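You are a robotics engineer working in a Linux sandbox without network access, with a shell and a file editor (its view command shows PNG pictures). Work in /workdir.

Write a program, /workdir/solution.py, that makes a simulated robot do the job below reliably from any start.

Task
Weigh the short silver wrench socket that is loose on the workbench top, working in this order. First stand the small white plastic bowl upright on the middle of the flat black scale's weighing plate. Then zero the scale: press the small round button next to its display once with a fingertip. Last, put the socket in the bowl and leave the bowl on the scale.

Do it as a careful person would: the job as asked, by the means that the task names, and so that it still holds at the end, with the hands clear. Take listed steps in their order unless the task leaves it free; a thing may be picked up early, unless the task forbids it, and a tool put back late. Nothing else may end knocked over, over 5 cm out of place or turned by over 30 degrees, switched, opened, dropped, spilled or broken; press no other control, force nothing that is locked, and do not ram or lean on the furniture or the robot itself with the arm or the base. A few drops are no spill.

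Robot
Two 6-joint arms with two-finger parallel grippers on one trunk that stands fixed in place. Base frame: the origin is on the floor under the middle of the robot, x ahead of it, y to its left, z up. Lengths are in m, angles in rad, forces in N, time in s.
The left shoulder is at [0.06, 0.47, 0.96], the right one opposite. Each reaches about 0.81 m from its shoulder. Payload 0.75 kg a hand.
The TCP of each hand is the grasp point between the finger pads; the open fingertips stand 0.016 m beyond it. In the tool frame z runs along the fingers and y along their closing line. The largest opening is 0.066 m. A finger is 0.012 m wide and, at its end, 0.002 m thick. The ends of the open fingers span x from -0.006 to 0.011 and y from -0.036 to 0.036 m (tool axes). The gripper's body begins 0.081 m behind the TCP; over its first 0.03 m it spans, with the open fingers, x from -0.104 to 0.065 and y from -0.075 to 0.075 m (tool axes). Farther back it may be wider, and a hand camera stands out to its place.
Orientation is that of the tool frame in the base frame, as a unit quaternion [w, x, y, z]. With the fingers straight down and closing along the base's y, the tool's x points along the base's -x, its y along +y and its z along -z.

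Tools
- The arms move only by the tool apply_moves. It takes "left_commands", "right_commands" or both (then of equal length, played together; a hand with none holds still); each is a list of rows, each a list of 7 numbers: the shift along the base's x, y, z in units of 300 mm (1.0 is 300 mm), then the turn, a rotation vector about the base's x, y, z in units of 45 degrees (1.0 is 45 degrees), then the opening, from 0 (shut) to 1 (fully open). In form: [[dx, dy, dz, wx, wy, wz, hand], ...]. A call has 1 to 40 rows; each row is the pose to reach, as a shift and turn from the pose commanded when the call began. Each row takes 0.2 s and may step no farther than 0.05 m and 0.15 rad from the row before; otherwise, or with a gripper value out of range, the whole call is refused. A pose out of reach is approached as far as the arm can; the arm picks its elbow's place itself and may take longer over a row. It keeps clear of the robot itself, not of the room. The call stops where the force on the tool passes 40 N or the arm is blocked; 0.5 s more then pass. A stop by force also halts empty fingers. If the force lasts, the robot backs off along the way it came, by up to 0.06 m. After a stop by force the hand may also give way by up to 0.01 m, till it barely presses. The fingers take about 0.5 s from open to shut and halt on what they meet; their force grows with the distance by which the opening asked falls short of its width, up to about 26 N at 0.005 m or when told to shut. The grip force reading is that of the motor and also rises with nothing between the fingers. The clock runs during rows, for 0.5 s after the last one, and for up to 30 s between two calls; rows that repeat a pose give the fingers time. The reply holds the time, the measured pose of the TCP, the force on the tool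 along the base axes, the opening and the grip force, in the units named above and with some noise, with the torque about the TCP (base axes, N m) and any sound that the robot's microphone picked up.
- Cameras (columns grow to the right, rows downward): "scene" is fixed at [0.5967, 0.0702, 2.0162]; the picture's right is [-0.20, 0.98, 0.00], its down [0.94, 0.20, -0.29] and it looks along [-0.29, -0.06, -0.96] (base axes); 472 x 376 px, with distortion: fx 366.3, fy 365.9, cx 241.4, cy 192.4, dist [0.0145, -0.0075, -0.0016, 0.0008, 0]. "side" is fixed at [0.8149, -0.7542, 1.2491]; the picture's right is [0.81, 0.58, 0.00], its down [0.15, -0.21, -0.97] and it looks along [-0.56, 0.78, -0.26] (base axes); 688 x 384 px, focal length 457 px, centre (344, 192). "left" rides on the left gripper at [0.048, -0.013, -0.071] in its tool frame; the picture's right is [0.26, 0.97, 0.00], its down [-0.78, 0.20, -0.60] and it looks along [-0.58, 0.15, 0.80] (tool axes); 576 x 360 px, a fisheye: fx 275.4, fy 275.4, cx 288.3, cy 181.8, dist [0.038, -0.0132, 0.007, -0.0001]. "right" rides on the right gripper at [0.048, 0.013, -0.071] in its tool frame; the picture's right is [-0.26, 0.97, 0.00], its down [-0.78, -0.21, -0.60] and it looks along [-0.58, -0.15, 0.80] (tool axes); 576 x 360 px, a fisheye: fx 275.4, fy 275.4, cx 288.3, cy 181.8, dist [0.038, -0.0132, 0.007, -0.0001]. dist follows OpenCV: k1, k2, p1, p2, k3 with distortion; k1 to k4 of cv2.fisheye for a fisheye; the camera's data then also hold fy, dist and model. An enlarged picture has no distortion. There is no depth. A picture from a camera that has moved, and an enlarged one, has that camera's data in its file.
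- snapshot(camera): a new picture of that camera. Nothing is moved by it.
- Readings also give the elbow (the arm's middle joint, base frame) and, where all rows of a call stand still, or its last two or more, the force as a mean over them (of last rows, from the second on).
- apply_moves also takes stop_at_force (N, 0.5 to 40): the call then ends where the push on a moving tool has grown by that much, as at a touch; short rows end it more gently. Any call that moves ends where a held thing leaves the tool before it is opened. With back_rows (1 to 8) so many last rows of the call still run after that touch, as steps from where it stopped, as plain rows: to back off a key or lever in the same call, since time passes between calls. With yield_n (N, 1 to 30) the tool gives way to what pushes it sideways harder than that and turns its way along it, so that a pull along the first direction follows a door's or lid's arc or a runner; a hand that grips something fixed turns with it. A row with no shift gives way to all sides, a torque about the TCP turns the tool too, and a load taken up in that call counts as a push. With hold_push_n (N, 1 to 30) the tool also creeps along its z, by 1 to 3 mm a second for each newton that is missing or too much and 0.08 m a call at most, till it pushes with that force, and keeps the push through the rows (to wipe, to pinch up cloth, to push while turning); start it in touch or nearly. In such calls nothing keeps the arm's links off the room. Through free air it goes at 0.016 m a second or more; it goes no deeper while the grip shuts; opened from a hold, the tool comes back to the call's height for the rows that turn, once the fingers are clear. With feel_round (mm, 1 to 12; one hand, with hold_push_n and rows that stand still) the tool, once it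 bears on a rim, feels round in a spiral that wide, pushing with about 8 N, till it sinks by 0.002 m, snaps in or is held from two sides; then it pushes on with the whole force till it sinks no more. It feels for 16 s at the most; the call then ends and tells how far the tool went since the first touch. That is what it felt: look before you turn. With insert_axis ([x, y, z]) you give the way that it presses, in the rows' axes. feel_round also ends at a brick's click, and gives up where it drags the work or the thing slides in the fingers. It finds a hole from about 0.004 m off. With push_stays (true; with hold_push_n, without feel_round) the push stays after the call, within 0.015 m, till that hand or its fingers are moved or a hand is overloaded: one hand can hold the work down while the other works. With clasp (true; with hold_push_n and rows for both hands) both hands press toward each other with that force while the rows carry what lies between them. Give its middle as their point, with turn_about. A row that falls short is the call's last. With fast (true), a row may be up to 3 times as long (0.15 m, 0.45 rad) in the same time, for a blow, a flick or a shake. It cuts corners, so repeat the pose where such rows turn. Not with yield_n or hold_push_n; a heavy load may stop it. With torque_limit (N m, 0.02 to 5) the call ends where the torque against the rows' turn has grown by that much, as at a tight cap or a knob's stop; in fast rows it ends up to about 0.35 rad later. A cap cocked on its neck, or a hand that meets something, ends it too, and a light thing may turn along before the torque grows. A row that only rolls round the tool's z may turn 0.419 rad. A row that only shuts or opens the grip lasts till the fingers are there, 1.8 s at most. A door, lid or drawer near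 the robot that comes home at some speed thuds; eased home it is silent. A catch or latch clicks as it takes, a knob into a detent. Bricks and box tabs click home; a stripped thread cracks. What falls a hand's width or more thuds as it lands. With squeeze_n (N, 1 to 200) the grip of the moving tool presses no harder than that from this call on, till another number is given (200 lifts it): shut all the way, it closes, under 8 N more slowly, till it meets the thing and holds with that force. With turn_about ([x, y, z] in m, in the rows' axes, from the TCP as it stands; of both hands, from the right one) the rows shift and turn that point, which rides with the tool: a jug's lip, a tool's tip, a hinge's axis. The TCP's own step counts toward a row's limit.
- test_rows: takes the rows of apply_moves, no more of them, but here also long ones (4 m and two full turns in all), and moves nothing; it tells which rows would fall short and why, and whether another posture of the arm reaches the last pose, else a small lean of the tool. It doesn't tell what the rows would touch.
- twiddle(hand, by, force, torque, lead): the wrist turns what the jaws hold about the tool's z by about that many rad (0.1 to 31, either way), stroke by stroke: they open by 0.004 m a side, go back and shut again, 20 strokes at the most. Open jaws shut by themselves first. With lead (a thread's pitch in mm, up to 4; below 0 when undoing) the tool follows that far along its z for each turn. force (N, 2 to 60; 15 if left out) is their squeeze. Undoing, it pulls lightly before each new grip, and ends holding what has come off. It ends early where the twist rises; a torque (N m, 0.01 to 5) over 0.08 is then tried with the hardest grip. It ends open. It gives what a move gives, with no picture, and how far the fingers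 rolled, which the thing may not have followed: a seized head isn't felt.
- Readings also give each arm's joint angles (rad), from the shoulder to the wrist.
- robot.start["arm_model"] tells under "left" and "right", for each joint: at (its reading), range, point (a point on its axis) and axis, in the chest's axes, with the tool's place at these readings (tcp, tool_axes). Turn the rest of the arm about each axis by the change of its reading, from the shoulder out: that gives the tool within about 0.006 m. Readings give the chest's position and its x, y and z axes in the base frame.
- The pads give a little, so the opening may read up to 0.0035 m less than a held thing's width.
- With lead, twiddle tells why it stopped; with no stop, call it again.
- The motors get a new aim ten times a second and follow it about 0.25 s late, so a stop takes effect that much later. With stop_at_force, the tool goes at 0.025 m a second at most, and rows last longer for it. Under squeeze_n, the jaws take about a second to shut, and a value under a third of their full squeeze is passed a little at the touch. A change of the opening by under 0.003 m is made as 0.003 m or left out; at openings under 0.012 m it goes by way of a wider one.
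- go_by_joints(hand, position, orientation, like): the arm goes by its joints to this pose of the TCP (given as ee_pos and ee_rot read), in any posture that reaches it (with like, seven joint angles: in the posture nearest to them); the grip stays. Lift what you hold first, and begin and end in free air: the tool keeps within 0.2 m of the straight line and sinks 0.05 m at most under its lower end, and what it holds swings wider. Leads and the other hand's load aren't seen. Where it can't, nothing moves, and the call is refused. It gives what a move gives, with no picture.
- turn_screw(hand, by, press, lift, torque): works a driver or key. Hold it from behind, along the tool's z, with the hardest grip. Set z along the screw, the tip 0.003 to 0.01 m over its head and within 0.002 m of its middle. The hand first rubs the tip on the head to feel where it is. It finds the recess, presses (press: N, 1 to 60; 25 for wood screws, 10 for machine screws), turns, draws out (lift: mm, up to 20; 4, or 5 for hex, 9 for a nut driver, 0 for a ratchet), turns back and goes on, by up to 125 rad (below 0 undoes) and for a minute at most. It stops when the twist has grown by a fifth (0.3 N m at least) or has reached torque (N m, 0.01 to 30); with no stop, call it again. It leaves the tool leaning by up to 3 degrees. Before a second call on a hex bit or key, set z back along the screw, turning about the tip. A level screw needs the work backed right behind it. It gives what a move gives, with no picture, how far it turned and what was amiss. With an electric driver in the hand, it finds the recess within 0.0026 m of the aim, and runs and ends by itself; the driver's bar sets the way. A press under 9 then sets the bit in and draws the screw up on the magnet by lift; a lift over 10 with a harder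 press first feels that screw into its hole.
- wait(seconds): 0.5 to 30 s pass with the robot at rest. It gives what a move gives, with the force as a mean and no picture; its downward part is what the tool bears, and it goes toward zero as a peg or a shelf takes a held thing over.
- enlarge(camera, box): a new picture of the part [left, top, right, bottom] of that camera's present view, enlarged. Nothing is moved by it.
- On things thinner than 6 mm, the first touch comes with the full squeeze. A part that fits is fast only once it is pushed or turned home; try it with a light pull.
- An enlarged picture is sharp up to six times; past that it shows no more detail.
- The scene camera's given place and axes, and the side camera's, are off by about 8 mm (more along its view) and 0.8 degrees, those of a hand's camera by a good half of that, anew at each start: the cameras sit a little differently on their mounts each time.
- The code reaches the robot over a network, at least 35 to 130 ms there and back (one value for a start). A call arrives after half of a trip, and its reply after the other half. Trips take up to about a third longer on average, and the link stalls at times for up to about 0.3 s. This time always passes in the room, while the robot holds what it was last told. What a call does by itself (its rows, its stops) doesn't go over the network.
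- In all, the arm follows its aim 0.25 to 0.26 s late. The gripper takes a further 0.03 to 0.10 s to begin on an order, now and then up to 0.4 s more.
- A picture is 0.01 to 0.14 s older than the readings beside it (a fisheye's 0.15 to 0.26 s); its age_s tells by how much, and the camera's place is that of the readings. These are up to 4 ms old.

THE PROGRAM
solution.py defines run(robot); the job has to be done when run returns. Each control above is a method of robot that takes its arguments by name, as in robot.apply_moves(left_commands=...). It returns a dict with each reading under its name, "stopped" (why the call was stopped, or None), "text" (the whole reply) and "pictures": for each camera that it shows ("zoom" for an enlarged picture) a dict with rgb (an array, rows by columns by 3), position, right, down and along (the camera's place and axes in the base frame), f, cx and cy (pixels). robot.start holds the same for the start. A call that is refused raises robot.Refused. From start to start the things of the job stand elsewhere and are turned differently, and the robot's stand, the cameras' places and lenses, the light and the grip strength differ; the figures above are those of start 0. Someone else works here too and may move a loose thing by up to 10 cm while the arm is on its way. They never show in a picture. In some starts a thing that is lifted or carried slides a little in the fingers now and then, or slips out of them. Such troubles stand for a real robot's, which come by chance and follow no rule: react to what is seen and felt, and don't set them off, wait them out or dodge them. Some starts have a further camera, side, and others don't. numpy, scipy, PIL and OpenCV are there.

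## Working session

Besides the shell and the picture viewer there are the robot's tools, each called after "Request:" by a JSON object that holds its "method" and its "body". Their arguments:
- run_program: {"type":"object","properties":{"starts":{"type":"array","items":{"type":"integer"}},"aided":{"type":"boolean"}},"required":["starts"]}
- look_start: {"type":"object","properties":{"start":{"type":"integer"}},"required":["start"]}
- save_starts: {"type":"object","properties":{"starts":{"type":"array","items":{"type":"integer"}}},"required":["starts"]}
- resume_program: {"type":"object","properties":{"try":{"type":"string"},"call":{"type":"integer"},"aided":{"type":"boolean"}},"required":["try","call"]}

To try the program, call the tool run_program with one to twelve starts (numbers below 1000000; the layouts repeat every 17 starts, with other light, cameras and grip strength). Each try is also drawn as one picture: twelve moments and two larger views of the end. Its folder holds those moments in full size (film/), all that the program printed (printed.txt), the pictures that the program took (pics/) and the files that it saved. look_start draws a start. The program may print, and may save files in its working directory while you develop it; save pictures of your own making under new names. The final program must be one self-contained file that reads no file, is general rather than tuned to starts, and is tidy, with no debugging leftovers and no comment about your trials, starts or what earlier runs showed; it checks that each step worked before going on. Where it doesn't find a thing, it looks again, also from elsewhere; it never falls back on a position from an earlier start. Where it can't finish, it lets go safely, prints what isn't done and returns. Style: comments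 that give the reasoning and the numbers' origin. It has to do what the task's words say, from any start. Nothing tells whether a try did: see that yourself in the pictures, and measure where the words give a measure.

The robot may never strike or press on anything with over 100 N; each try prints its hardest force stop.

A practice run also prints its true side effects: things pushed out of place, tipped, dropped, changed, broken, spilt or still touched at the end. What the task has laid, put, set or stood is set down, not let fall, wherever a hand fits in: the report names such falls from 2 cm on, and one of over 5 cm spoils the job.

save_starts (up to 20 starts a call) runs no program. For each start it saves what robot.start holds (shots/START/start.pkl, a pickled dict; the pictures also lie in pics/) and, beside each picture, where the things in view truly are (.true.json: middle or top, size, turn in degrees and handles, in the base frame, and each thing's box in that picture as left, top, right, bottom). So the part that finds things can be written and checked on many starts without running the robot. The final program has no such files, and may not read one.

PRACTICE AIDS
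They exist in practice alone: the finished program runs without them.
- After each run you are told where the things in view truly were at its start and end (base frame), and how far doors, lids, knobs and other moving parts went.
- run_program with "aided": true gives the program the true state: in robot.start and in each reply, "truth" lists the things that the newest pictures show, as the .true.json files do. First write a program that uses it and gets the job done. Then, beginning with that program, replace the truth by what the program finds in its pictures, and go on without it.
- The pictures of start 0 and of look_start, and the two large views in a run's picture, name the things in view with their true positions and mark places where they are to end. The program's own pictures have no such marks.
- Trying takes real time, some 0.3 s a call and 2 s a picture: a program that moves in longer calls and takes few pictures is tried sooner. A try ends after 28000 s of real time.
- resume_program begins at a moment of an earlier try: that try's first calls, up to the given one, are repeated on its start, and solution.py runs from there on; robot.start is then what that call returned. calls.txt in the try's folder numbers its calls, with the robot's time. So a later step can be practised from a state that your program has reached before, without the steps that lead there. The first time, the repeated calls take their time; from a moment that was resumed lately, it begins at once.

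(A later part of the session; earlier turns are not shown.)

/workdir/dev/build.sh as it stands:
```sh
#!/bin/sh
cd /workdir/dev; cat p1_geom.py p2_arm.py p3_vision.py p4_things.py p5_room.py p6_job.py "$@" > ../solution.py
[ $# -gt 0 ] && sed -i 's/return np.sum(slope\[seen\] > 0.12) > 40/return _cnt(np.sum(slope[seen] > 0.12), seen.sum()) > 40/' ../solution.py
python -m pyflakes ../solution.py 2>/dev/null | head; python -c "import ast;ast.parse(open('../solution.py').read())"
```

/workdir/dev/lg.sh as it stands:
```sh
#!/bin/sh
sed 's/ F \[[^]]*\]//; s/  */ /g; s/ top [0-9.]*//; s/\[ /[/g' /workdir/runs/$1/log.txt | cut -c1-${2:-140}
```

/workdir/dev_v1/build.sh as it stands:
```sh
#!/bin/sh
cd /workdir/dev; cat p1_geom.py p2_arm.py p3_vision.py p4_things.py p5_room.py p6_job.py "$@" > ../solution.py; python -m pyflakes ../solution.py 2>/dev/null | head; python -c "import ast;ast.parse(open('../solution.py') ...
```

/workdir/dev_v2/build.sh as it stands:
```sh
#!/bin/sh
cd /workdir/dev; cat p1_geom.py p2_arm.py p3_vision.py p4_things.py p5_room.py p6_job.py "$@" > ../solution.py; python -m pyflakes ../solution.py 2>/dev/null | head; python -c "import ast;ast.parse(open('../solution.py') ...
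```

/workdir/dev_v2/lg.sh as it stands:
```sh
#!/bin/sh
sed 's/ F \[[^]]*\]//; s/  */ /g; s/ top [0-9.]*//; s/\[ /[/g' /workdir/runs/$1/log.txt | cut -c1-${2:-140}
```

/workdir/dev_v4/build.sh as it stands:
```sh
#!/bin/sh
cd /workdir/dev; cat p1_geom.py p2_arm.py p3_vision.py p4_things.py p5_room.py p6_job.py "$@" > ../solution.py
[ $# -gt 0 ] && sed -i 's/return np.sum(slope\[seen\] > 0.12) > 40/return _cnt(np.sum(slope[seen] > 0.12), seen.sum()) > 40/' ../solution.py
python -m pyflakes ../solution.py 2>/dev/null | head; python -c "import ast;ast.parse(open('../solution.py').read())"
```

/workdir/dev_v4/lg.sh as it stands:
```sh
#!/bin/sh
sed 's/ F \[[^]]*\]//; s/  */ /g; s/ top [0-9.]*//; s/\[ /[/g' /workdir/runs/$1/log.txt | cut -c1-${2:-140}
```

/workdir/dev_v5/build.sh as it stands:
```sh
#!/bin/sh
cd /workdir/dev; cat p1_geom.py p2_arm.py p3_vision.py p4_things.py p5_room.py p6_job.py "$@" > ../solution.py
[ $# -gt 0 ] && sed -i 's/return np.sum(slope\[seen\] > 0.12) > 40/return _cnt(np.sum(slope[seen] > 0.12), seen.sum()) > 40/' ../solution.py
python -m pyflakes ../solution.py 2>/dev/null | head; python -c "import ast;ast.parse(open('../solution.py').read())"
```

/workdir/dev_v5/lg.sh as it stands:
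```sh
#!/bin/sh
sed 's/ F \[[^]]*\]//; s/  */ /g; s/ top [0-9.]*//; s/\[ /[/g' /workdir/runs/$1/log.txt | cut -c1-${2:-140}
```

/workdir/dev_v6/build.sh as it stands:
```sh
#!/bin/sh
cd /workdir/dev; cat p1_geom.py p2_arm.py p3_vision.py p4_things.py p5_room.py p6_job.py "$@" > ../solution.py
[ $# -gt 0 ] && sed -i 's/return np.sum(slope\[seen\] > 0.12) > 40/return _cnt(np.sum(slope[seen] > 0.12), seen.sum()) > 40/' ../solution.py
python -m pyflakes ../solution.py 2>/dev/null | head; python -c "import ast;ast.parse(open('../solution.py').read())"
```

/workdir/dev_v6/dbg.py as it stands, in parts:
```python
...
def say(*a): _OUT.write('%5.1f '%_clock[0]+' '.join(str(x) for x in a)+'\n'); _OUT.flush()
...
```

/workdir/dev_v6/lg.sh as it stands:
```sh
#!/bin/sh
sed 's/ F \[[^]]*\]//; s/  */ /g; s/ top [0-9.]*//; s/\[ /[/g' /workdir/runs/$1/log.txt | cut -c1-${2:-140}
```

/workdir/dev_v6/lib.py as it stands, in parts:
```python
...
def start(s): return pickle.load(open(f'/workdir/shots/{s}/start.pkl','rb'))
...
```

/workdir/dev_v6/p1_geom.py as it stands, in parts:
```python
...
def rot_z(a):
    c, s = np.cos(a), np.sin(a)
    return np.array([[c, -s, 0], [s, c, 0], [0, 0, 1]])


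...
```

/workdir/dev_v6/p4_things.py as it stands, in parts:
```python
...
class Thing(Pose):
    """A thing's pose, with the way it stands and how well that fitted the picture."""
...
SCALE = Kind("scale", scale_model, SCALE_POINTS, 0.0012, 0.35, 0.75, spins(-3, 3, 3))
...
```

Request:
{"method": "run_program", "body": {"starts": [1011,1008], "aided": true}}

```text
start 1011: the program ran to its end; ended at 66 s after 49 calls; force stops 0; side effects: bowl is still touched; picture: runs/032_start1011/film.png
truly, at the start (base frame, m): plastic bowl middle [0.453, 0.124, 0.938], turned 26.0 degrees; parts scale pan top [0.538, -0.06, 0.918], turned -90.0 degrees; parts scale tare button middle [0.434, -0.115, 0.919], slid to -0.0 (shut 0.0, open 0.002); socket middle [0.588, -0.306, 0.92], turned 120.0 degrees; parts scale middle [0.52, -0.06, 0.909], turned -90.0 degrees; woodworking vise jaw middle [0.325, -0.32, 0.835], slid to 0.0 (shut -0.12, open 0.044)
truly, at the end (base frame, m): plastic bowl middle [0.531, -0.048, 0.982], turned 20.0 degrees; parts scale pan top [0.538, -0.06, 0.918], turned -90.0 degrees; parts scale tare button middle [0.434, -0.115, 0.919], slid to -0.0 (shut 0.0, open 0.002); socket middle [0.588, -0.306, 0.92], turned 120.0 degrees; parts scale middle [0.52, -0.06, 0.909], turned -90.0 degrees; tool caddy middle [0.775, -0.074, 0.995], turned -87.0 degrees; green mat middle [0.565, -0.36, 0.904], turned -90.0 degrees; woodworking vise jaw middle [0.325, -0.32, 0.835], slid to 0.0 (shut -0.12, open 0.044); pliers jaw middle [0.523, -0.573, 0.908], turned to 0.0 degrees (shut 0.0, open 28.0); combination pliers middle [0.525, -0.593, 0.908], turned -8.0 degrees; woodworking vise handle middle [0.272, -0.324, 0.741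], turned to 0.0 degrees (shut 0.0, open 360.0); claw hammer middle [0.641, 0.316, 0.912], turned -10.0 degrees
truly, parts that move: parts scale tare button slides from 0 (shut) to 2 (open) mm: -0 at the start, -0 to -0 on the way, -0 at the end; woodworking vise jaw slides from -120 (shut) to 44 (open) mm: 0 at the start, 0 to 0 on the way, 0 at the end; pliers jaw turns from 0 (shut) to 28 (open) degrees: 0 at the start, 0 to 0 on the way, 0 at the end; woodworking vise handle turns from 0 (shut) to 360 (open) degrees: 0 at the start, 0 to 0 on the way, 0 at the end; right top bench drawer slides from 0 (shut) to 451 (open) mm: 0 at the start, 0 to 0 on the way, 0 at the end
Trouble: the bowl has been moved.
Traceback (most recent call last):
  File "solution.py", line 1577, in run
    try: _run(_R(robot))
         ~~~~^^^^^^^^^^^
  File "solution.py", line 1488, in run
    step()
    ~~~~^^
  File "solution.py", line 1268, in carry_bowl
    hand.travel(hand.above(stand() @ held.inverse(), 0.03), 0.025)
    ~~~~~~~~~~~^^^^^^^^^^^^^^^^^^^^^^^^^^^^^^^^^^^^^^^^^^^^^^^^^^^
  File "solution.py", line 1593, in _stravel
    return _travel(s,goal,step)
  File "solution.py", line 1057, in travel
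    self.glide([*lifted, goal], step)
    ~~~~~~~~~~^^^^^^^^^^^^^^^^^^^^^^^
  File "solution.py", line 1550, in g
    r=f(s,*a,**k); after(s,r,*a,**k); return r
  File "solution.py", line 290, in glide
    self.follow(np.column_stack([np.interp(marks, gone, q) for q in joints.T]))
    ~~~~~~~~~~~^^^^^^^^^^^^^^^^^^^^^^^^^^^^^^^^^^^^^^^^^^^^^^^^^^^^^^^^^^^^^^^^
  File "solution.py", line 1027, in follow
    super().follow(path)
    ~~~~~~~~~~~~~~^^^^^^
  File "solution.py", line 1550, in g
    r=f(s,*a,**k); after(s,r,*a,**k); return r
  File "solution.py", line 239, in follow
    self.send(goals)
    ~~~~~~~~~^^^^^^^
  File "solution.py", line 1591, in cut
    raise SystemError('done')
SystemError: done

start 1008: the program ran to its end; ended at 58 s after 47 calls; force stops 0; side effects: bowl is still touched; picture: runs/032_start1008/film.png
truly, at the start (base frame, m): plastic bowl middle [0.477, 0.134, 0.938], turned 84.0 degrees; parts scale pan top [0.538, -0.06, 0.918], turned -90.0 degrees; parts scale tare button middle [0.434, -0.115, 0.919], slid to -0.0 (shut 0.0, open 0.002); socket middle [0.613, -0.349, 0.92], turned -170.0 degrees; woodworking vise jaw middle [0.325, -0.32, 0.835], slid to 0.0 (shut -0.12, open 0.044); parts scale middle [0.52, -0.06, 0.909], turned -90.0 degrees; green mat middle [0.565, -0.36, 0.904], turned -90.0 degrees; woodworking vise handle middle [0.272, -0.324, 0.741], turned to 0.0 degrees (shut 0.0, open 360.0)
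truly, at the end (base frame, m): plastic bowl middle [0.525, -0.053, 0.982], turned 67.0 degrees; parts scale pan top [0.538, -0.06, 0.918], turned -90.0 degrees; parts scale tare button middle [0.434, -0.115, 0.919], slid to -0.0 (shut 0.0, open 0.002); socket middle [0.613, -0.349, 0.92], turned -170.0 degrees; parts scale middle [0.52, -0.06, 0.909], turned -90.0 degrees; tool caddy middle [0.775, -0.074, 0.995], turned -87.0 degrees; green mat middle [0.565, -0.36, 0.904], turned -90.0 degrees; woodworking vise jaw middle [0.325, -0.32, 0.835], slid to 0.0 (shut -0.12, open 0.044); pliers jaw middle [0.523, -0.573, 0.908], turned to 0.0 degrees (shut 0.0, open 28.0); combination pliers middle [0.525, -0.593, 0.908], turned -8.0 degrees; woodworking vise handle middle [0.272, -0.324, 0.741], turned to 0.0 degrees (shut 0.0, open 360.0); claw hammer middle [0.641, 0.316, 0.912], turned -10.0 degrees
truly, parts that move: parts scale tare button slides from 0 (shut) to 2 (open) mm: -0 at the start, -0 to -0 on the way, -0 at the end; woodworking vise jaw slides from -120 (shut) to 44 (open) mm: 0 at the start, 0 to 0 on the way, 0 at the end; woodworking vise handle turns from 0 (shut) to 360 (open) degrees: 0 at the start, 0 to 0 on the way, 0 at the end; pliers jaw turns from 0 (shut) to 28 (open) degrees: 0 at the start, 0 to 0 on the way, 0 at the end; right top bench drawer slides from 0 (shut) to 451 (open) mm: 0 at the start, 0 to 0 on the way, 0 at the end
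Trouble: the bowl is not where it was.
Traceback (most recent call last):
  File "solution.py", line 1577, in run
    try: _run(_R(robot))
         ~~~~^^^^^^^^^^^
  File "solution.py", line 1488, in run
    step()
    ~~~~^^
  File "solution.py", line 1268, in carry_bowl
    hand.travel(hand.above(stand() @ held.inverse(), 0.03), 0.025)
    ~~~~~~~~~~~^^^^^^^^^^^^^^^^^^^^^^^^^^^^^^^^^^^^^^^^^^^^^^^^^^^
  File "solution.py", line 1593, in _stravel
    return _travel(s,goal,step)
  File "solution.py", line 1057, in travel
    self.glide([*lifted, goal], step)
    ~~~~~~~~~~^^^^^^^^^^^^^^^^^^^^^^^
  File "solution.py", line 1550, in g
    r=f(s,*a,**k); after(s,r,*a,**k); return r
  File "solution.py", line 290, in glide
    self.follow(np.column_stack([np.interp(marks, gone, q) for q in joints.T]))
    ~~~~~~~~~~~^^^^^^^^^^^^^^^^^^^^^^^^^^^^^^^^^^^^^^^^^^^^^^^^^^^^^^^^^^^^^^^^
  File "solution.py", line 1027, in follow
    super().follow(path)
    ~~~~~~~~~~~~~~^^^^^^
  File "solution.py", line 1550, in g
    r=f(s,*a,**k); after(s,r,*a,**k); return r
  File "solution.py", line 239, in follow
    self.send(goals)
    ~~~~~~~~~^^^^^^^
  File "solution.py", line 1591, in cut
    raise SystemError('done')
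SystemError: done
```

```bash
cd /workdir/dev; ./build.sh; for d in /workdir/runs/032_*; do echo $d; grep ROW $d/log.txt | sed 's/  */ /g; s/\[ /[/g' | cut -c1-62; done
```

```text
/workdir/runs/032_start1008
 46.3 ROW [547. 148. 973.] 6 read foot 30.58844547271322
 47.1 ROW [549. 139. 974.] 6 read foot 31.983160964888512
 47.9 ROW [551. 128. 980.] 6 read foot 38.47015654514252
 48.7 ROW [552. 113. 982.] 5 read foot 40.55759196019226
 49.5 ROW [554. 99. 989.] 5 read foot 48.35530632789165
 50.3 ROW [555. 81. 986.] 5 read foot 45.77480297404446
 51.1 ROW [555. 61. 988.] 4 read foot 47.57763837400897
 52.0 ROW [553. 41. 986.] 4 read foot 46.70111017821588
 52.9 ROW [550. 22. 986.] 4 read foot 46.71056614049651
 53.7 ROW [546. 4. 986.] 3 read foot 47.33476847930207
 54.5 ROW [543. -11. 985.] 3 read foot 47.077396149091236
 55.4 ROW [539. -25. 985.] 2 read foot 47.3185242008638
 56.2 ROW [533. -35. 983.] 2 read foot 45.80204053741088
 57.0 ROW [529. -44. 983.] 2 read foot 45.638919906403345
 57.8 ROW [525. -52. 982.] 2 read foot 44.644286995485615
/workdir/runs/032_start1011
 54.9 ROW [501. 126. 968.] 3 read foot 27.359363313735564
 55.6 ROW [504. 115. 969.] 3 read foot 28.888571917765727
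 56.5 ROW [508. 106. 973.] 2 read foot 33.53070825615112
 57.3 ROW [513. 94. 979.] 3 read foot 38.4821910139973
 58.1 ROW [517. 81. 983.] 3 read foot 42.40028142002783
 58.9 ROW [521. 66. 988.] 2 read foot 48.01593207549504
 59.9 ROW [525. 49. 986.] 2 read foot 45.936083180090016
 60.7 ROW [528. 33. 988.] 2 read foot 48.29283266153184
 61.5 ROW [531. 15. 985.] 2 read foot 44.79537606152395
 62.3 ROW [533. 0. 986.] 1 read foot 45.815557028245024
 63.1 ROW [534. -13. 986.] 1 read foot 46.02978042192984
 63.9 ROW [534. -24. 985.] 1 read foot 45.62152148614873
 64.7 ROW [534. -33. 984.] 1 read foot 45.10837458667527
 65.5 ROW [533. -41. 983.] 1 read foot 43.54759662504071
 66.3 ROW [531. -48. 982.] 1 read foot 42.37888289274861
```

```bash
cd /workdir/dev; cat > f_scale.py <<'E'

# ---- DEV: a wrong belief about the scale, as if it had been moved
import zlib
_D={}
def _offset(name):
    f=getattr(Job,name)
    def g(s):
        if name not in _D:
            _D[name]=1; rng=np.random.default_rng(zlib.crc32(s.room.robot.start['pictures']['scene']['rgb'].tobytes())+len(_D))
            by=rng.uniform(0.012,0.07)*rot_z(rng.uniform(1.5,3.5))[:,0]; k=s.room.scale
            s.room.scale=Thing(k.p+by,rot_z(rng.normal(0,0.1))@k.R,SCALE); say('FAULT',name,by*1e3)
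        return f(s)
    setattr(Job,name,g)
_offset('carry_bowl'); _offset('press_button')
E
./build.sh dbg.py f_scale.py
```

```text
(no output)
```

Request:
{"method": "run_program", "body": {"starts": [99,102,103], "aided": true}}

```text
start 99: the program ran to its end; ended at 505 s after 332 calls; force stops 0; side effects: bench socket was dropped, not set down; socket was let fall 9 cm into its place; picture: runs/033_start99/film.png
truly, at the start (base frame, m): plastic bowl middle [0.485, 0.262, 0.938], turned 177.0 degrees; parts scale pan top [0.488, 0.09, 0.918], turned -90.0 degrees; parts scale tare button middle [0.384, 0.035, 0.919], slid to -0.0 (shut 0.0, open 0.002); socket middle [0.441, -0.161, 0.92], turned -47.0 degrees; parts scale middle [0.47, 0.09, 0.909], turned -90.0 degrees; woodworking vise jaw middle [0.275, -0.17, 0.835], slid to 0.0 (shut -0.12, open 0.044); green mat middle [0.515, -0.21, 0.904], turned -90.0 degrees; woodworking vise handle middle [0.222, -0.174, 0.741], turned to 0.0 degrees (shut 0.0, open 360.0)
truly, at the end (base frame, m): plastic bowl middle [0.496, 0.092, 0.956], turned 180.0 degrees; parts scale pan top [0.488, 0.09, 0.918], turned -90.0 degrees; parts scale tare button middle [0.384, 0.035, 0.919], slid to -0.0 (shut 0.0, open 0.002); socket middle [0.444, 0.025, 0.932], turned -39.0 degrees; pliers jaw middle [0.473, -0.423, 0.908], turned to 0.0 degrees (shut 0.0, open 28.0); combination pliers middle [0.475, -0.443, 0.908], turned -8.0 degrees; woodworking vise jaw middle [0.275, -0.17, 0.835], slid to 0.0 (shut -0.12, open 0.044); green mat middle [0.515, -0.21, 0.904], turned -90.0 degrees
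truly, parts that move: parts scale tare button slides from 0 (shut) to 2 (open) mm: -0 at the start, -0 to 2 on the way, -0 at the end; woodworking vise jaw slides from -120 (shut) to 44 (open) mm: 0 at the start, 0 to 0 on the way, 0 at the end; woodworking vise handle turns from 0 (shut) to 360 (open) degrees: 0 at the start, 0 to 0 on the way, 0 at the end; pliers jaw turns from 0 (shut) to 28 (open) degrees: 0 at the start, 0 to 0 on the way, 0 at the end; right top bench drawer slides from 0 (shut) to 451 (open) mm: 0 at the start, 0 to 0 on the way, 0 at the end
Trouble: the scale has been moved.
Trouble: the left arm was stopped in row 11 (left hand): the held thing left the tool.
Trouble: the bowl is not where it was.
Trouble: the bowl is not where it was.
Trouble: the bowl is not where it was.
Trouble: the socket has been moved.
Trouble: the bowl is not where it was.
Trouble: the socket is not where it was.
Trouble: the socket is not where it was.
Trouble: the socket is not where it was.
Trouble: the socket is not where it was.
Trouble: the socket is not where it was.
Trouble: the socket is not where it was.
Not done: putting the socket in the bowl.

start 102: the program ran to its end; ended at 178 s after 143 calls; force stops 0; side effects: none; picture: runs/033_start102/film.png
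truly, at the start (base frame, m): plastic bowl middle [0.417, 0.069, 0.938], turned -72.0 degrees; parts scale pan top [0.488, -0.11, 0.918], turned -90.0 degrees; parts scale tare button middle [0.384, -0.165, 0.919], slid to -0.0 (shut 0.0, open 0.002); socket middle [0.533, -0.36, 0.92], turned 91.0 degrees; parts scale middle [0.47, -0.11, 0.909], turned -90.0 degrees; woodworking vise jaw middle [0.275, -0.37, 0.835], slid to 0.0 (shut -0.12, open 0.044); green mat middle [0.515, -0.41, 0.904], turned -90.0 degrees; ball-peen hammer middle [0.567, 0.425, 0.913], turned -6.0 degrees
truly, at the end (base frame, m): plastic bowl middle [0.496, -0.104, 0.956], turned -84.0 degrees; parts scale pan top [0.488, -0.11, 0.918], turned -90.0 degrees; parts scale tare button middle [0.384, -0.165, 0.919], slid to -0.0 (shut 0.0, open 0.002); socket middle [0.507, -0.094, 0.935], turned 125.0 degrees; woodworking vise jaw middle [0.275, -0.37, 0.835], slid to 0.0 (shut -0.12, open 0.044); pliers jaw middle [0.473, -0.623, 0.908], turned to 0.0 degrees (shut 0.0, open 28.0); green mat middle [0.515, -0.41, 0.904], turned -90.0 degrees; combination pliers middle [0.475, -0.643, 0.908], turned -8.0 degrees; woodworking vise handle middle [0.222, -0.374, 0.741], turned to 0.0 degrees (shut 0.0, open 360.0)
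truly, parts that move: parts scale tare button slides from 0 (shut) to 2 (open) mm: -0 at the start, -0 to 2 on the way, -0 at the end; woodworking vise jaw slides from -120 (shut) to 44 (open) mm: 0 at the start, 0 to 0 on the way, 0 at the end; pliers jaw turns from 0 (shut) to 28 (open) degrees: 0 at the start, 0 to 0 on the way, 0 at the end; woodworking vise handle turns from 0 (shut) to 360 (open) degrees: 0 at the start, 0 to 0 on the way, 0 at the end
Trouble: the scale is not where it was.
Trouble: the right arm was stopped in row 9 (right hand): the held thing left the tool.
Trouble: the right arm was stopped in row 3 (right hand): the held thing left the tool.
Done: the socket is in the bowl, on the scale that was zeroed with that bowl.

start 103: the program ran to its end; ended at 170 s after 127 calls; force stops 1, the hardest at 40 N; side effects: none; picture: runs/033_start103/film.png
truly, at the start (base frame, m): plastic bowl middle [0.431, 0.132, 0.938], turned 100.0 degrees; parts scale pan top [0.488, -0.06, 0.918], turned -90.0 degrees; parts scale tare button middle [0.384, -0.115, 0.919], slid to -0.0 (shut 0.0, open 0.002); socket middle [0.532, -0.309, 0.92], turned 131.0 degrees; parts scale middle [0.47, -0.06, 0.909], turned -90.0 degrees; woodworking vise jaw middle [0.275, -0.32, 0.835], slid to 0.0 (shut -0.12, open 0.044); green mat middle [0.515, -0.36, 0.904], turned -90.0 degrees; ball-peen hammer middle [0.568, 0.475, 0.913], turned -6.0 degrees
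truly, at the end (base frame, m): plastic bowl middle [0.485, -0.059, 0.956], turned 99.0 degrees; parts scale pan top [0.488, -0.06, 0.918], turned -90.0 degrees; parts scale tare button middle [0.384, -0.115, 0.919], slid to -0.0 (shut 0.0, open 0.002); socket middle [0.495, -0.045, 0.936], turned 156.0 degrees; pliers jaw middle [0.473, -0.573, 0.908], turned to 0.0 degrees (shut 0.0, open 28.0); combination pliers middle [0.475, -0.593, 0.908], turned -8.0 degrees; woodworking vise jaw middle [0.275, -0.32, 0.835], slid to 0.0 (shut -0.12, open 0.044); green mat middle [0.515, -0.36, 0.904], turned -90.0 degrees; woodworking vise handle middle [0.222, -0.324, 0.741], turned to 0.0 degrees (shut 0.0, open 360.0)
truly, parts that move: parts scale tare button slides from 0 (shut) to 2 (open) mm: -0 at the start, -0 to 2 on the way, -0 at the end; woodworking vise jaw slides from -120 (shut) to 44 (open) mm: 0 at the start, 0 to 0 on the way, 0 at the end; pliers jaw turns from 0 (shut) to 28 (open) degrees: 0 at the start, 0 to 0 on the way, 0 at the end; woodworking vise handle turns from 0 (shut) to 360 (open) degrees: 0 at the start, 0 to 0 on the way, 0 at the end; right top bench drawer slides from 0 (shut) to 451 (open) mm: 0 at the start, 0 to 0 on the way, 0 at the end
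Trouble: the scale has been moved.
Done: the socket is in the bowl, on the scale that was zeroed with that bowl.
```

```bash
cd /workdir/dev; ./build.sh; for d in /workdir/runs/033_*; do echo $d; grep -E "FAULT|moved\? scale|PRINT|off centre|zero\?" $d/log.txt | sed 's/  */ /g; s/\[ /[/g' | cut -c1-70; done
```

```text
/workdir/runs/033_start102
 6.5 off centre False [-70.7 179.4]
 6.5 FAULT carry_bowl [-6.8 21.2 0. ]
 28.2 moved? scale True
 35.5 moved? scale False
 47.6 off centre True [2.9 0.9]
 47.6 FAULT press_button [-62. -7.1 0. ]
 53.0 PRINT Trouble: the scale is not where it was.
 59.3 off centre True [2.9 0.9]
 65.2 moved? scale False
 75.7 zero? True
 81.8 off centre True [2.9 1. ]
 81.8 zero? True
102.6 PRINT Trouble: the right arm was stopped in row 9 (right hand): 
111.5 off centre True [2.9 1. ]
127.7 PRINT Trouble: the right arm was stopped in row 3 (right hand): 
137.6 off centre True [2.8 0.6]
177.5 off centre True [8.4 5.5]
177.5 zero? False
177.5 PRINT Done: the socket is in the bowl, on the scale that was zer
/workdir/runs/033_start103
 7.4 off centre False [-58.3 191.5]
 7.4 FAULT carry_bowl [-37.1 43.5 0. ]
 30.8 moved? scale True
 40.0 moved? scale False
 58.0 off centre False [-7.8 10.2]
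 78.3 moved? scale False
 90.8 off centre True [-2.1 1.5]
 90.8 FAULT press_button [-23.3 -8.4 0. ]
 96.9 moved? scale True
 96.9 PRINT Trouble: the scale has been moved.
104.1 off centre True [-1.9 1.8]
110.2 moved? scale False
120.8 zero? True
127.4 off centre True [-2.3 1.4]
127.4 zero? True
169.3 off centre True [-2.5 1.4]
169.3 zero? False
169.3 PRINT Done: the socket is in the bowl, on the scale that was zer
/workdir/runs/033_start99
 10.1 off centre False [-5.7 172.5]
 10.1 FAULT carry_bowl [-22. -3.9 0. ]
 32.1 moved? scale True
 40.7 moved? scale False
 53.3 off centre True [-0.9 -1.1]
 53.3 FAULT press_button [-11.2 8.2 0. ]
 60.4 moved? scale True
 60.4 PRINT Trouble: the scale has been moved.
 68.3 off centre True [-0.9 -1.1]
 75.2 moved? scale False
 86.3 zero? True
 93.7 off centre True [-0.9 -1.1]
 93.7 zero? True
130.0 off centre True [-0.9 -1.1]
153.8 PRINT Trouble: the left arm was stopped in row 11 (left hand): t
160.8 off centre True [7.7 7.6]
189.5 PRINT Trouble: the bowl is not where it was.
205.3 off centre True [6.8 1.8]
232.8 PRINT Trouble: the bowl is not where it was.
248.9 off centre True [3.3 -5.4]
276.3 PRINT Trouble: the bowl is not where it was.
292.7 off centre True [2.1 -12.5]
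300.7 PRINT Trouble: the socket has been moved.
308.7 off centre True [2.2 -12.6]
336.1 PRINT Trouble: the bowl is not where it was.
352.6 off centre False [-2.8 -15.1]
372.4 moved? scale False
384.8 off centre True [8.1 2. ]
396.9 PRINT Trouble: the socket is not where it was.
405.0 off centre True [8.1 2.1]
416.7 PRINT Trouble: the socket is not where it was.
424.9 off centre True [8.1 2.1]
436.6 PRINT Trouble: the socket is not where it was.
444.8 off centre True [8.1 2.1]
456.5 PRINT Trouble: the socket is not where it was.
464.8 off centre True [8.1 2. ]
476.6 PRINT Trouble: the socket is not where it was.
484.8 off centre True [8.1 2. ]
496.5 PRINT Trouble: the socket is not where it was.
504.7 PRINT Not done: putting the socket in the bowl.
```

```bash
cd /workdir/dev; ls; ./lg.sh 033_start99 170 | tail -120
```

```text
an2.py
an3.py
an4.py
an5.py
an_f.py
an_lag.py
an_lag2.py
an_lag3.py
an_lag4.py
an_lag5.py
an_lag6.py
an_lag7.py
an_lag8.py
base0.py
build.sh
cam0.py
collect.py
collect2.py
collect3.py
dbg.py
e1.py
e2.py
e3.py
e4.py
e5.py
e6.py
e7.py
errs.py
f_bowl.py
f_oldlift.py
f_scale.py
f_sock.py
fault.py
lg.sh
lib.py
p1_geom.py
p2_arm.py
p3_vision.py
p4_things.py
p5_room.py
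p6_job.py
sm.sh
sock.py
split.py
sub.py
t2.py
t3.py
t4.py
t_chg.py
t_chg2.py
t_drop.py
t_drop2.py
t_fing.py
t_fing2.py
t_floor.py
t_hand.py
t_ly.py
t_ly2.py
t_noise.py
t_prop.py
t_reach.py
t_reach2.py
t_relay.py
t_scene.py
t_seq.py
t_sock.py
t_st.py
t_st2.py
t_st3.py
t_stand.py
t_stand2.py
t_weak.py
t_zoom.py
view.py
396.9 PRINT Trouble: the socket is not where it was.
399.9 move#266 l to [428.1 57.9 1055.8] lean 30 bend 0.56 err [0.7 0.6 4.4] w 0.0660
405.0 move#267 l to [276.8 478.3 1164.8] lean 1 bend 1.48 err [-0.9 -0.1 0.6] w 0.0660
405.0 locate#268 bowl scene OK seen 1.00 match 1.00 -guess [0.6 -5.4 17.2] tilt 0.3 -true [13.6 4. 24.9] 0
405.0 find bowl [509.1 101.4 1001.6]
405.0 locate#269 scale scene OK seen 0.91 match 0.96 -guess [-0.1 0.4 -1.7] tilt 1.3 -true [12.9 9.5 6. ] 0
405.0 find scale [483. 99. 925.6]
405.0 off centre True [8.1 2.1]
405.0 count 0 4049
405.0 filled False
405.0 locate#271 socket scene OK seen 1.00 match 0.95 -guess [1.7 -5.5 22.5] tilt 0.2 -true [15.6 2.4 30.1] 0
405.0 find socket [457.9 32.9 953.6]
405.0 plan reach the socket [-0.0026, 'left', 0.016] 0.9s
405.0 relay -0.0026 None
405.0 plan reach the socket [2.0712] 0.0s
412.0 move#272 l to [428.3 37.6 1028.2] lean 30 bend 0.50 err [-0.9 -0.5 -0.5] w 0.0660
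413.1 locate#274 socket hand OK seen 0.77 match 1.00 -guess [0.3 0.5 -0.8] tilt 0.6 -true [14.2 8.4 6.8] 0
413.1 locate#275 socket scene OK seen 0.65 match 0.92 -guess [1. -2.6 11.8] tilt 0.3 -true [14.9 5.3 19.4] 0
413.1 moved? socket False
413.1 adjust l [16.4 7.7 5.6] [-0.9 1. 3.8]
413.1 plan reach the socket [2.0714] 0.0s
415.6 move#276 l to [442.6 31.9 985.8] lean 30 bend 0.56 err [1. -0.7 1.7] w 0.0660
416.7 locate#278 socket hand NONE seen 0.54 match 1.00 -guess [0.8 -1.3 -0. ] tilt 1.2 -true [14.7 6.6 7.6] 0
416.7 PRINT Trouble: the socket is not where it was.
419.8 move#279 l to [428.1 57.7 1055.8] lean 30 bend 0.56 err [0.4 0.2 2.6] w 0.0660
424.9 move#280 l to [276.4 477.8 1165.6] lean 1 bend 1.48 err [-0.8 -0.5 1.7] w 0.0660
424.9 locate#281 bowl scene OK seen 1.00 match 1.00 -guess [0.6 -5.4 17.2] tilt 0.3 -true [13.6 4. 24.9] 0
424.9 find bowl [509.1 101.4 1001.6]
424.9 locate#282 scale scene OK seen 0.91 match 0.96 -guess [-0.1 0.5 -1.7] tilt 1.3 -true [12.9 9.5 6. ] 0
424.9 find scale [483. 99. 925.6]
424.9 off centre True [8.1 2.1]
424.9 count 0 4049
424.9 filled False
424.9 locate#284 socket scene OK seen 1.00 match 0.95 -guess [1.7 -5.4 22.5] tilt 0.2 -true [15.6 2.4 30.1] 0
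424.9 find socket [457.9 32.9 953.6]
424.9 plan reach the socket [-0.0027, 'left', 0.016] 0.9s
424.9 relay -0.0027 None
424.9 plan reach the socket [2.0714] 0.0s
431.9 move#285 l to [428.4 37.5 1028.2] lean 30 bend 0.51 err [-0.6 -0.6 -0.4] w 0.0660
433.0 locate#287 socket hand OK seen 0.77 match 1.00 -guess [-0.6 -0.3 0.3] tilt 1.0 -true [13.3 7.6 7.9] 0
433.0 locate#288 socket scene OK seen 0.68 match 0.92 -guess [1. -2.6 11.6] tilt 0.2 -true [14.9 5.3 19.2] 0
433.0 moved? socket False
433.0 adjust l [17. 8. 5.4] [-0.9 1. 3.8]
433.0 plan reach the socket [2.0714] 0.0s
435.5 move#289 l to [442.6 31.9 985.8] lean 30 bend 0.56 err [1.1 -1.2 0.7] w 0.0660
436.6 locate#291 socket hand NONE seen 0.52 match 1.00 -guess [3.6 -0. -2.2] tilt 0.5 -true [17.5 7.8 5.4] 0
436.6 PRINT Trouble: the socket is not where it was.
439.6 move#292 l to [428.2 57.8 1055.8] lean 30 bend 0.56 err [1.1 0.1 5. ] w 0.0660
444.8 move#293 l to [277. 478.1 1165.4] lean 1 bend 1.48 err [-0.3 0.3 0.3] w 0.0660
444.8 locate#294 bowl scene OK seen 1.00 match 1.00 -guess [0.6 -5.4 17.2] tilt 0.3 -true [13.6 4. 24.9] 0
444.8 find bowl [509.1 101.4 1001.6]
444.8 locate#295 scale scene OK seen 0.91 match 0.96 -guess [-0.1 0.4 -1.4] tilt 1.3 -true [12.9 9.4 6.3] 0
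444.8 find scale [483. 99. 925.6]
444.8 off centre True [8.1 2.1]
444.8 count 0 4049
444.8 filled False
444.8 locate#297 socket scene OK seen 1.00 match 0.95 -guess [1.7 -5.5 22.6] tilt 0.2 -true [15.6 2.4 30.2] 0
444.8 find socket [457.9 32.9 953.6]
444.8 plan reach the socket [-0.0027, 'left', 0.016] 0.9s
444.8 relay -0.0027 None
444.8 plan reach the socket [2.0714] 0.0s
451.8 move#298 l to [428.4 37.6 1028.2] lean 30 bend 0.51 err [-0.9 -1.4 -0.8] w 0.0660
452.9 locate#300 socket hand OK seen 0.75 match 1.00 -guess [0.5 0.3 -0.4] tilt 0.8 -true [14.4 8.2 7.2] 0
452.9 locate#301 socket scene OK seen 0.70 match 0.90 -guess [0.9 -2.3 10.4] tilt 0.2 -true [14.8 5.6 18. ] 0
452.9 moved? socket False
452.9 adjust l [16.5 7.7 5.8] [-0.9 1. 3.8]
452.9 plan reach the socket [2.0714] 0.0s
455.4 move#302 l to [442.6 31.9 985.8] lean 30 bend 0.56 err [-0.2 -1. 0.2] w 0.0660
456.5 locate#304 socket hand NONE seen 0.52 match 1.00 -guess [3.2 -0. -1.9] tilt 0.6 -true [17.1 7.8 5.7] 0
456.5 PRINT Trouble: the socket is not where it was.
459.6 move#305 l to [428.2 57.7 1055.8] lean 30 bend 0.56 err [-0.3 0.3 2.6] w 0.0660
464.8 move#306 l to [276.5 477.8 1165.8] lean 1 bend 1.48 err [-0.5 -0.1 1.6] w 0.0660
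464.8 locate#307 bowl scene OK seen 1.00 match 1.00 -guess [0.6 -5.4 17.2] tilt 0.3 -true [13.6 4. 24.9] 0
464.8 find bowl [509.1 101.4 1001.6]
464.8 locate#308 scale scene OK seen 0.91 match 0.96 -guess [-0.1 0.5 -1.5] tilt 1.3 -true [12.9 9.4 6.2] 0
464.8 find scale [483. 99. 925.6]
464.8 off centre True [8.1 2. ]
464.8 count 0 4049
464.8 filled False
464.8 locate#310 socket scene OK seen 1.00 match 0.95 -guess [1.7 -5.4 22.5] tilt 0.2 -true [15.6 2.4 30.1] 0
464.8 find socket [457.9 32.9 953.6]
464.8 plan reach the socket [-0.0027, 'left', 0.016] 0.9s
464.8 relay -0.0027 None
464.8 plan reach the socket [2.0714] 0.0s
471.8 move#311 l to [428.4 37.5 1028.2] lean 30 bend 0.51 err [-2.3 -2.1 -0.6] w 0.0660
472.9 locate#313 socket hand OK seen 0.75 match 1.00 -guess [0.3 -0.1 -0.2] tilt 0.6 -true [14.2 7.8 7.5] 0
472.9 locate#314 socket scene OK seen 0.78 match 0.86 -guess [1.1 -3. 13.5] tilt 0.3 -true [15. 4.8 21.1] 0
472.9 moved? socket False
472.9 adjust l [16.3 7.8 6. ] [-0.9 1. 3.8]
472.9 plan reach the socket [2.0713] 0.0s
475.4 move#315 l to [442.6 31.9 985.8] lean 30 bend 0.56 err [0.2 -1.3 1.3] w 0.0660
476.6 locate#317 socket hand NONE seen 0.52 match 1.00 -guess [2.8 -0.4 -1.8] tilt 0.5 -true [16.7 7.5 5.8] 0
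476.6 PRINT Trouble: the socket is not where it was.
479.6 move#318 l to [428.2 57.7 1055.8] lean 30 bend 0.56 err [0.3 0.2 5.5] w 0.0660
484.8 move#319 l to [276.3 477.9 1166. ] lean 1 bend 1.48 err [-0.7 -0.2 1.1] w 0.0660
484.8 locate#320 bowl scene OK seen 1.00 match 1.00 -guess [0.6 -5.4 17.2] tilt 0.3 -true [13.6 4. 24.9] 0
484.8 find bowl [509.1 101.4 1001.6]
484.8 locate#321 scale scene OK seen 0.91 match 0.96 -guess [-0.1 0.5 -1.4] tilt 1.3 -true [12.9 9.5 6.3] 0
484.8 find scale [483. 99.1 925.6]
484.8 off centre True [8.1 2. ]
484.8 count 0 4049
484.8 filled False
484.8 locate#323 socket scene OK seen 1.00 match 0.95 -guess [1.7 -5.4 22.5] tilt 0.2 -true [15.6 2.4 30.2] 0
484.8 find socket [457.9 32.9 953.6]
484.8 plan reach the socket [-0.0027, 'left', 0.016] 0.9s
484.8 relay -0.0027 None
484.8 plan reach the socket [2.0713] 0.0s
491.8 move#324 l to [428.4 37.5 1028.2] lean 30 bend 0.51 err [-1.3 -1.8 -0.6] w 0.0660
492.9 locate#326 socket hand OK seen 0.77 match 1.00 -guess [-0.6 -0.1 0.7] tilt 1.0 -true [13.4 7.8 8.4] 0
492.9 locate#327 socket scene OK seen 0.75 match 0.88 -guess [1. -2.8 12.4] tilt 0.3 -true [14.9 5.1 20. ] 0
492.9 moved? socket False
492.9 adjust l [16.8 7.9 5.2] [-0.9 1. 3.8]
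492.9 plan reach the socket [2.0714] 0.0s
495.4 move#328 l to [442.6 31.9 985.8] lean 30 bend 0.56 err [0.3 -1.2 0.6] w 0.0660
496.5 locate#330 socket hand NONE seen 0.54 match 1.00 -guess [1.9 -0.8 -1.3] tilt 1.1 -true [15.8 7.1 6.3] 0
496.5 PRINT Trouble: the socket is not where it was.
499.5 move#331 l to [428.1 57.8 1055.8] lean 30 bend 0.56 err [0.6 0.5 6.4] w 0.0660
504.7 move#332 l to [276.8 478. 1165.2] lean 1 bend 1.48 err [-1.2 -1.4 1.1] w 0.0660
504.7 PRINT Not done: putting the socket in the bowl.
504.7 END 332 calls 151 pictures
```

```bash
cd /workdir; ls; ls -d */033* 2>/dev/null; wc -l solution.py dev/p*.py; cat dev/lg.sh
```

```text
dev
dev_v1
dev_v2
dev_v3
dev_v4
dev_v5
dev_v6
m.png
m1.png
m2.png
m_scene0.png
m_scene1.png
mont.py
pics
runs
shots
solution.py
solution_final1.py
start0
summ.py
runs/033_start102
runs/033_start103
runs/033_start99
  1497 solution.py
   117 dev/p1_geom.py
   197 dev/p2_arm.py
   256 dev/p3_vision.py
   232 dev/p4_things.py
   264 dev/p5_room.py
   431 dev/p6_job.py
  2994 total
#!/bin/sh
sed 's/ F \[[^]]*\]//; s/  */ /g; s/ top [0-9.]*//; s/\[ /[/g' /workdir/runs/$1/log.txt | cut -c1-${2:-140}
```

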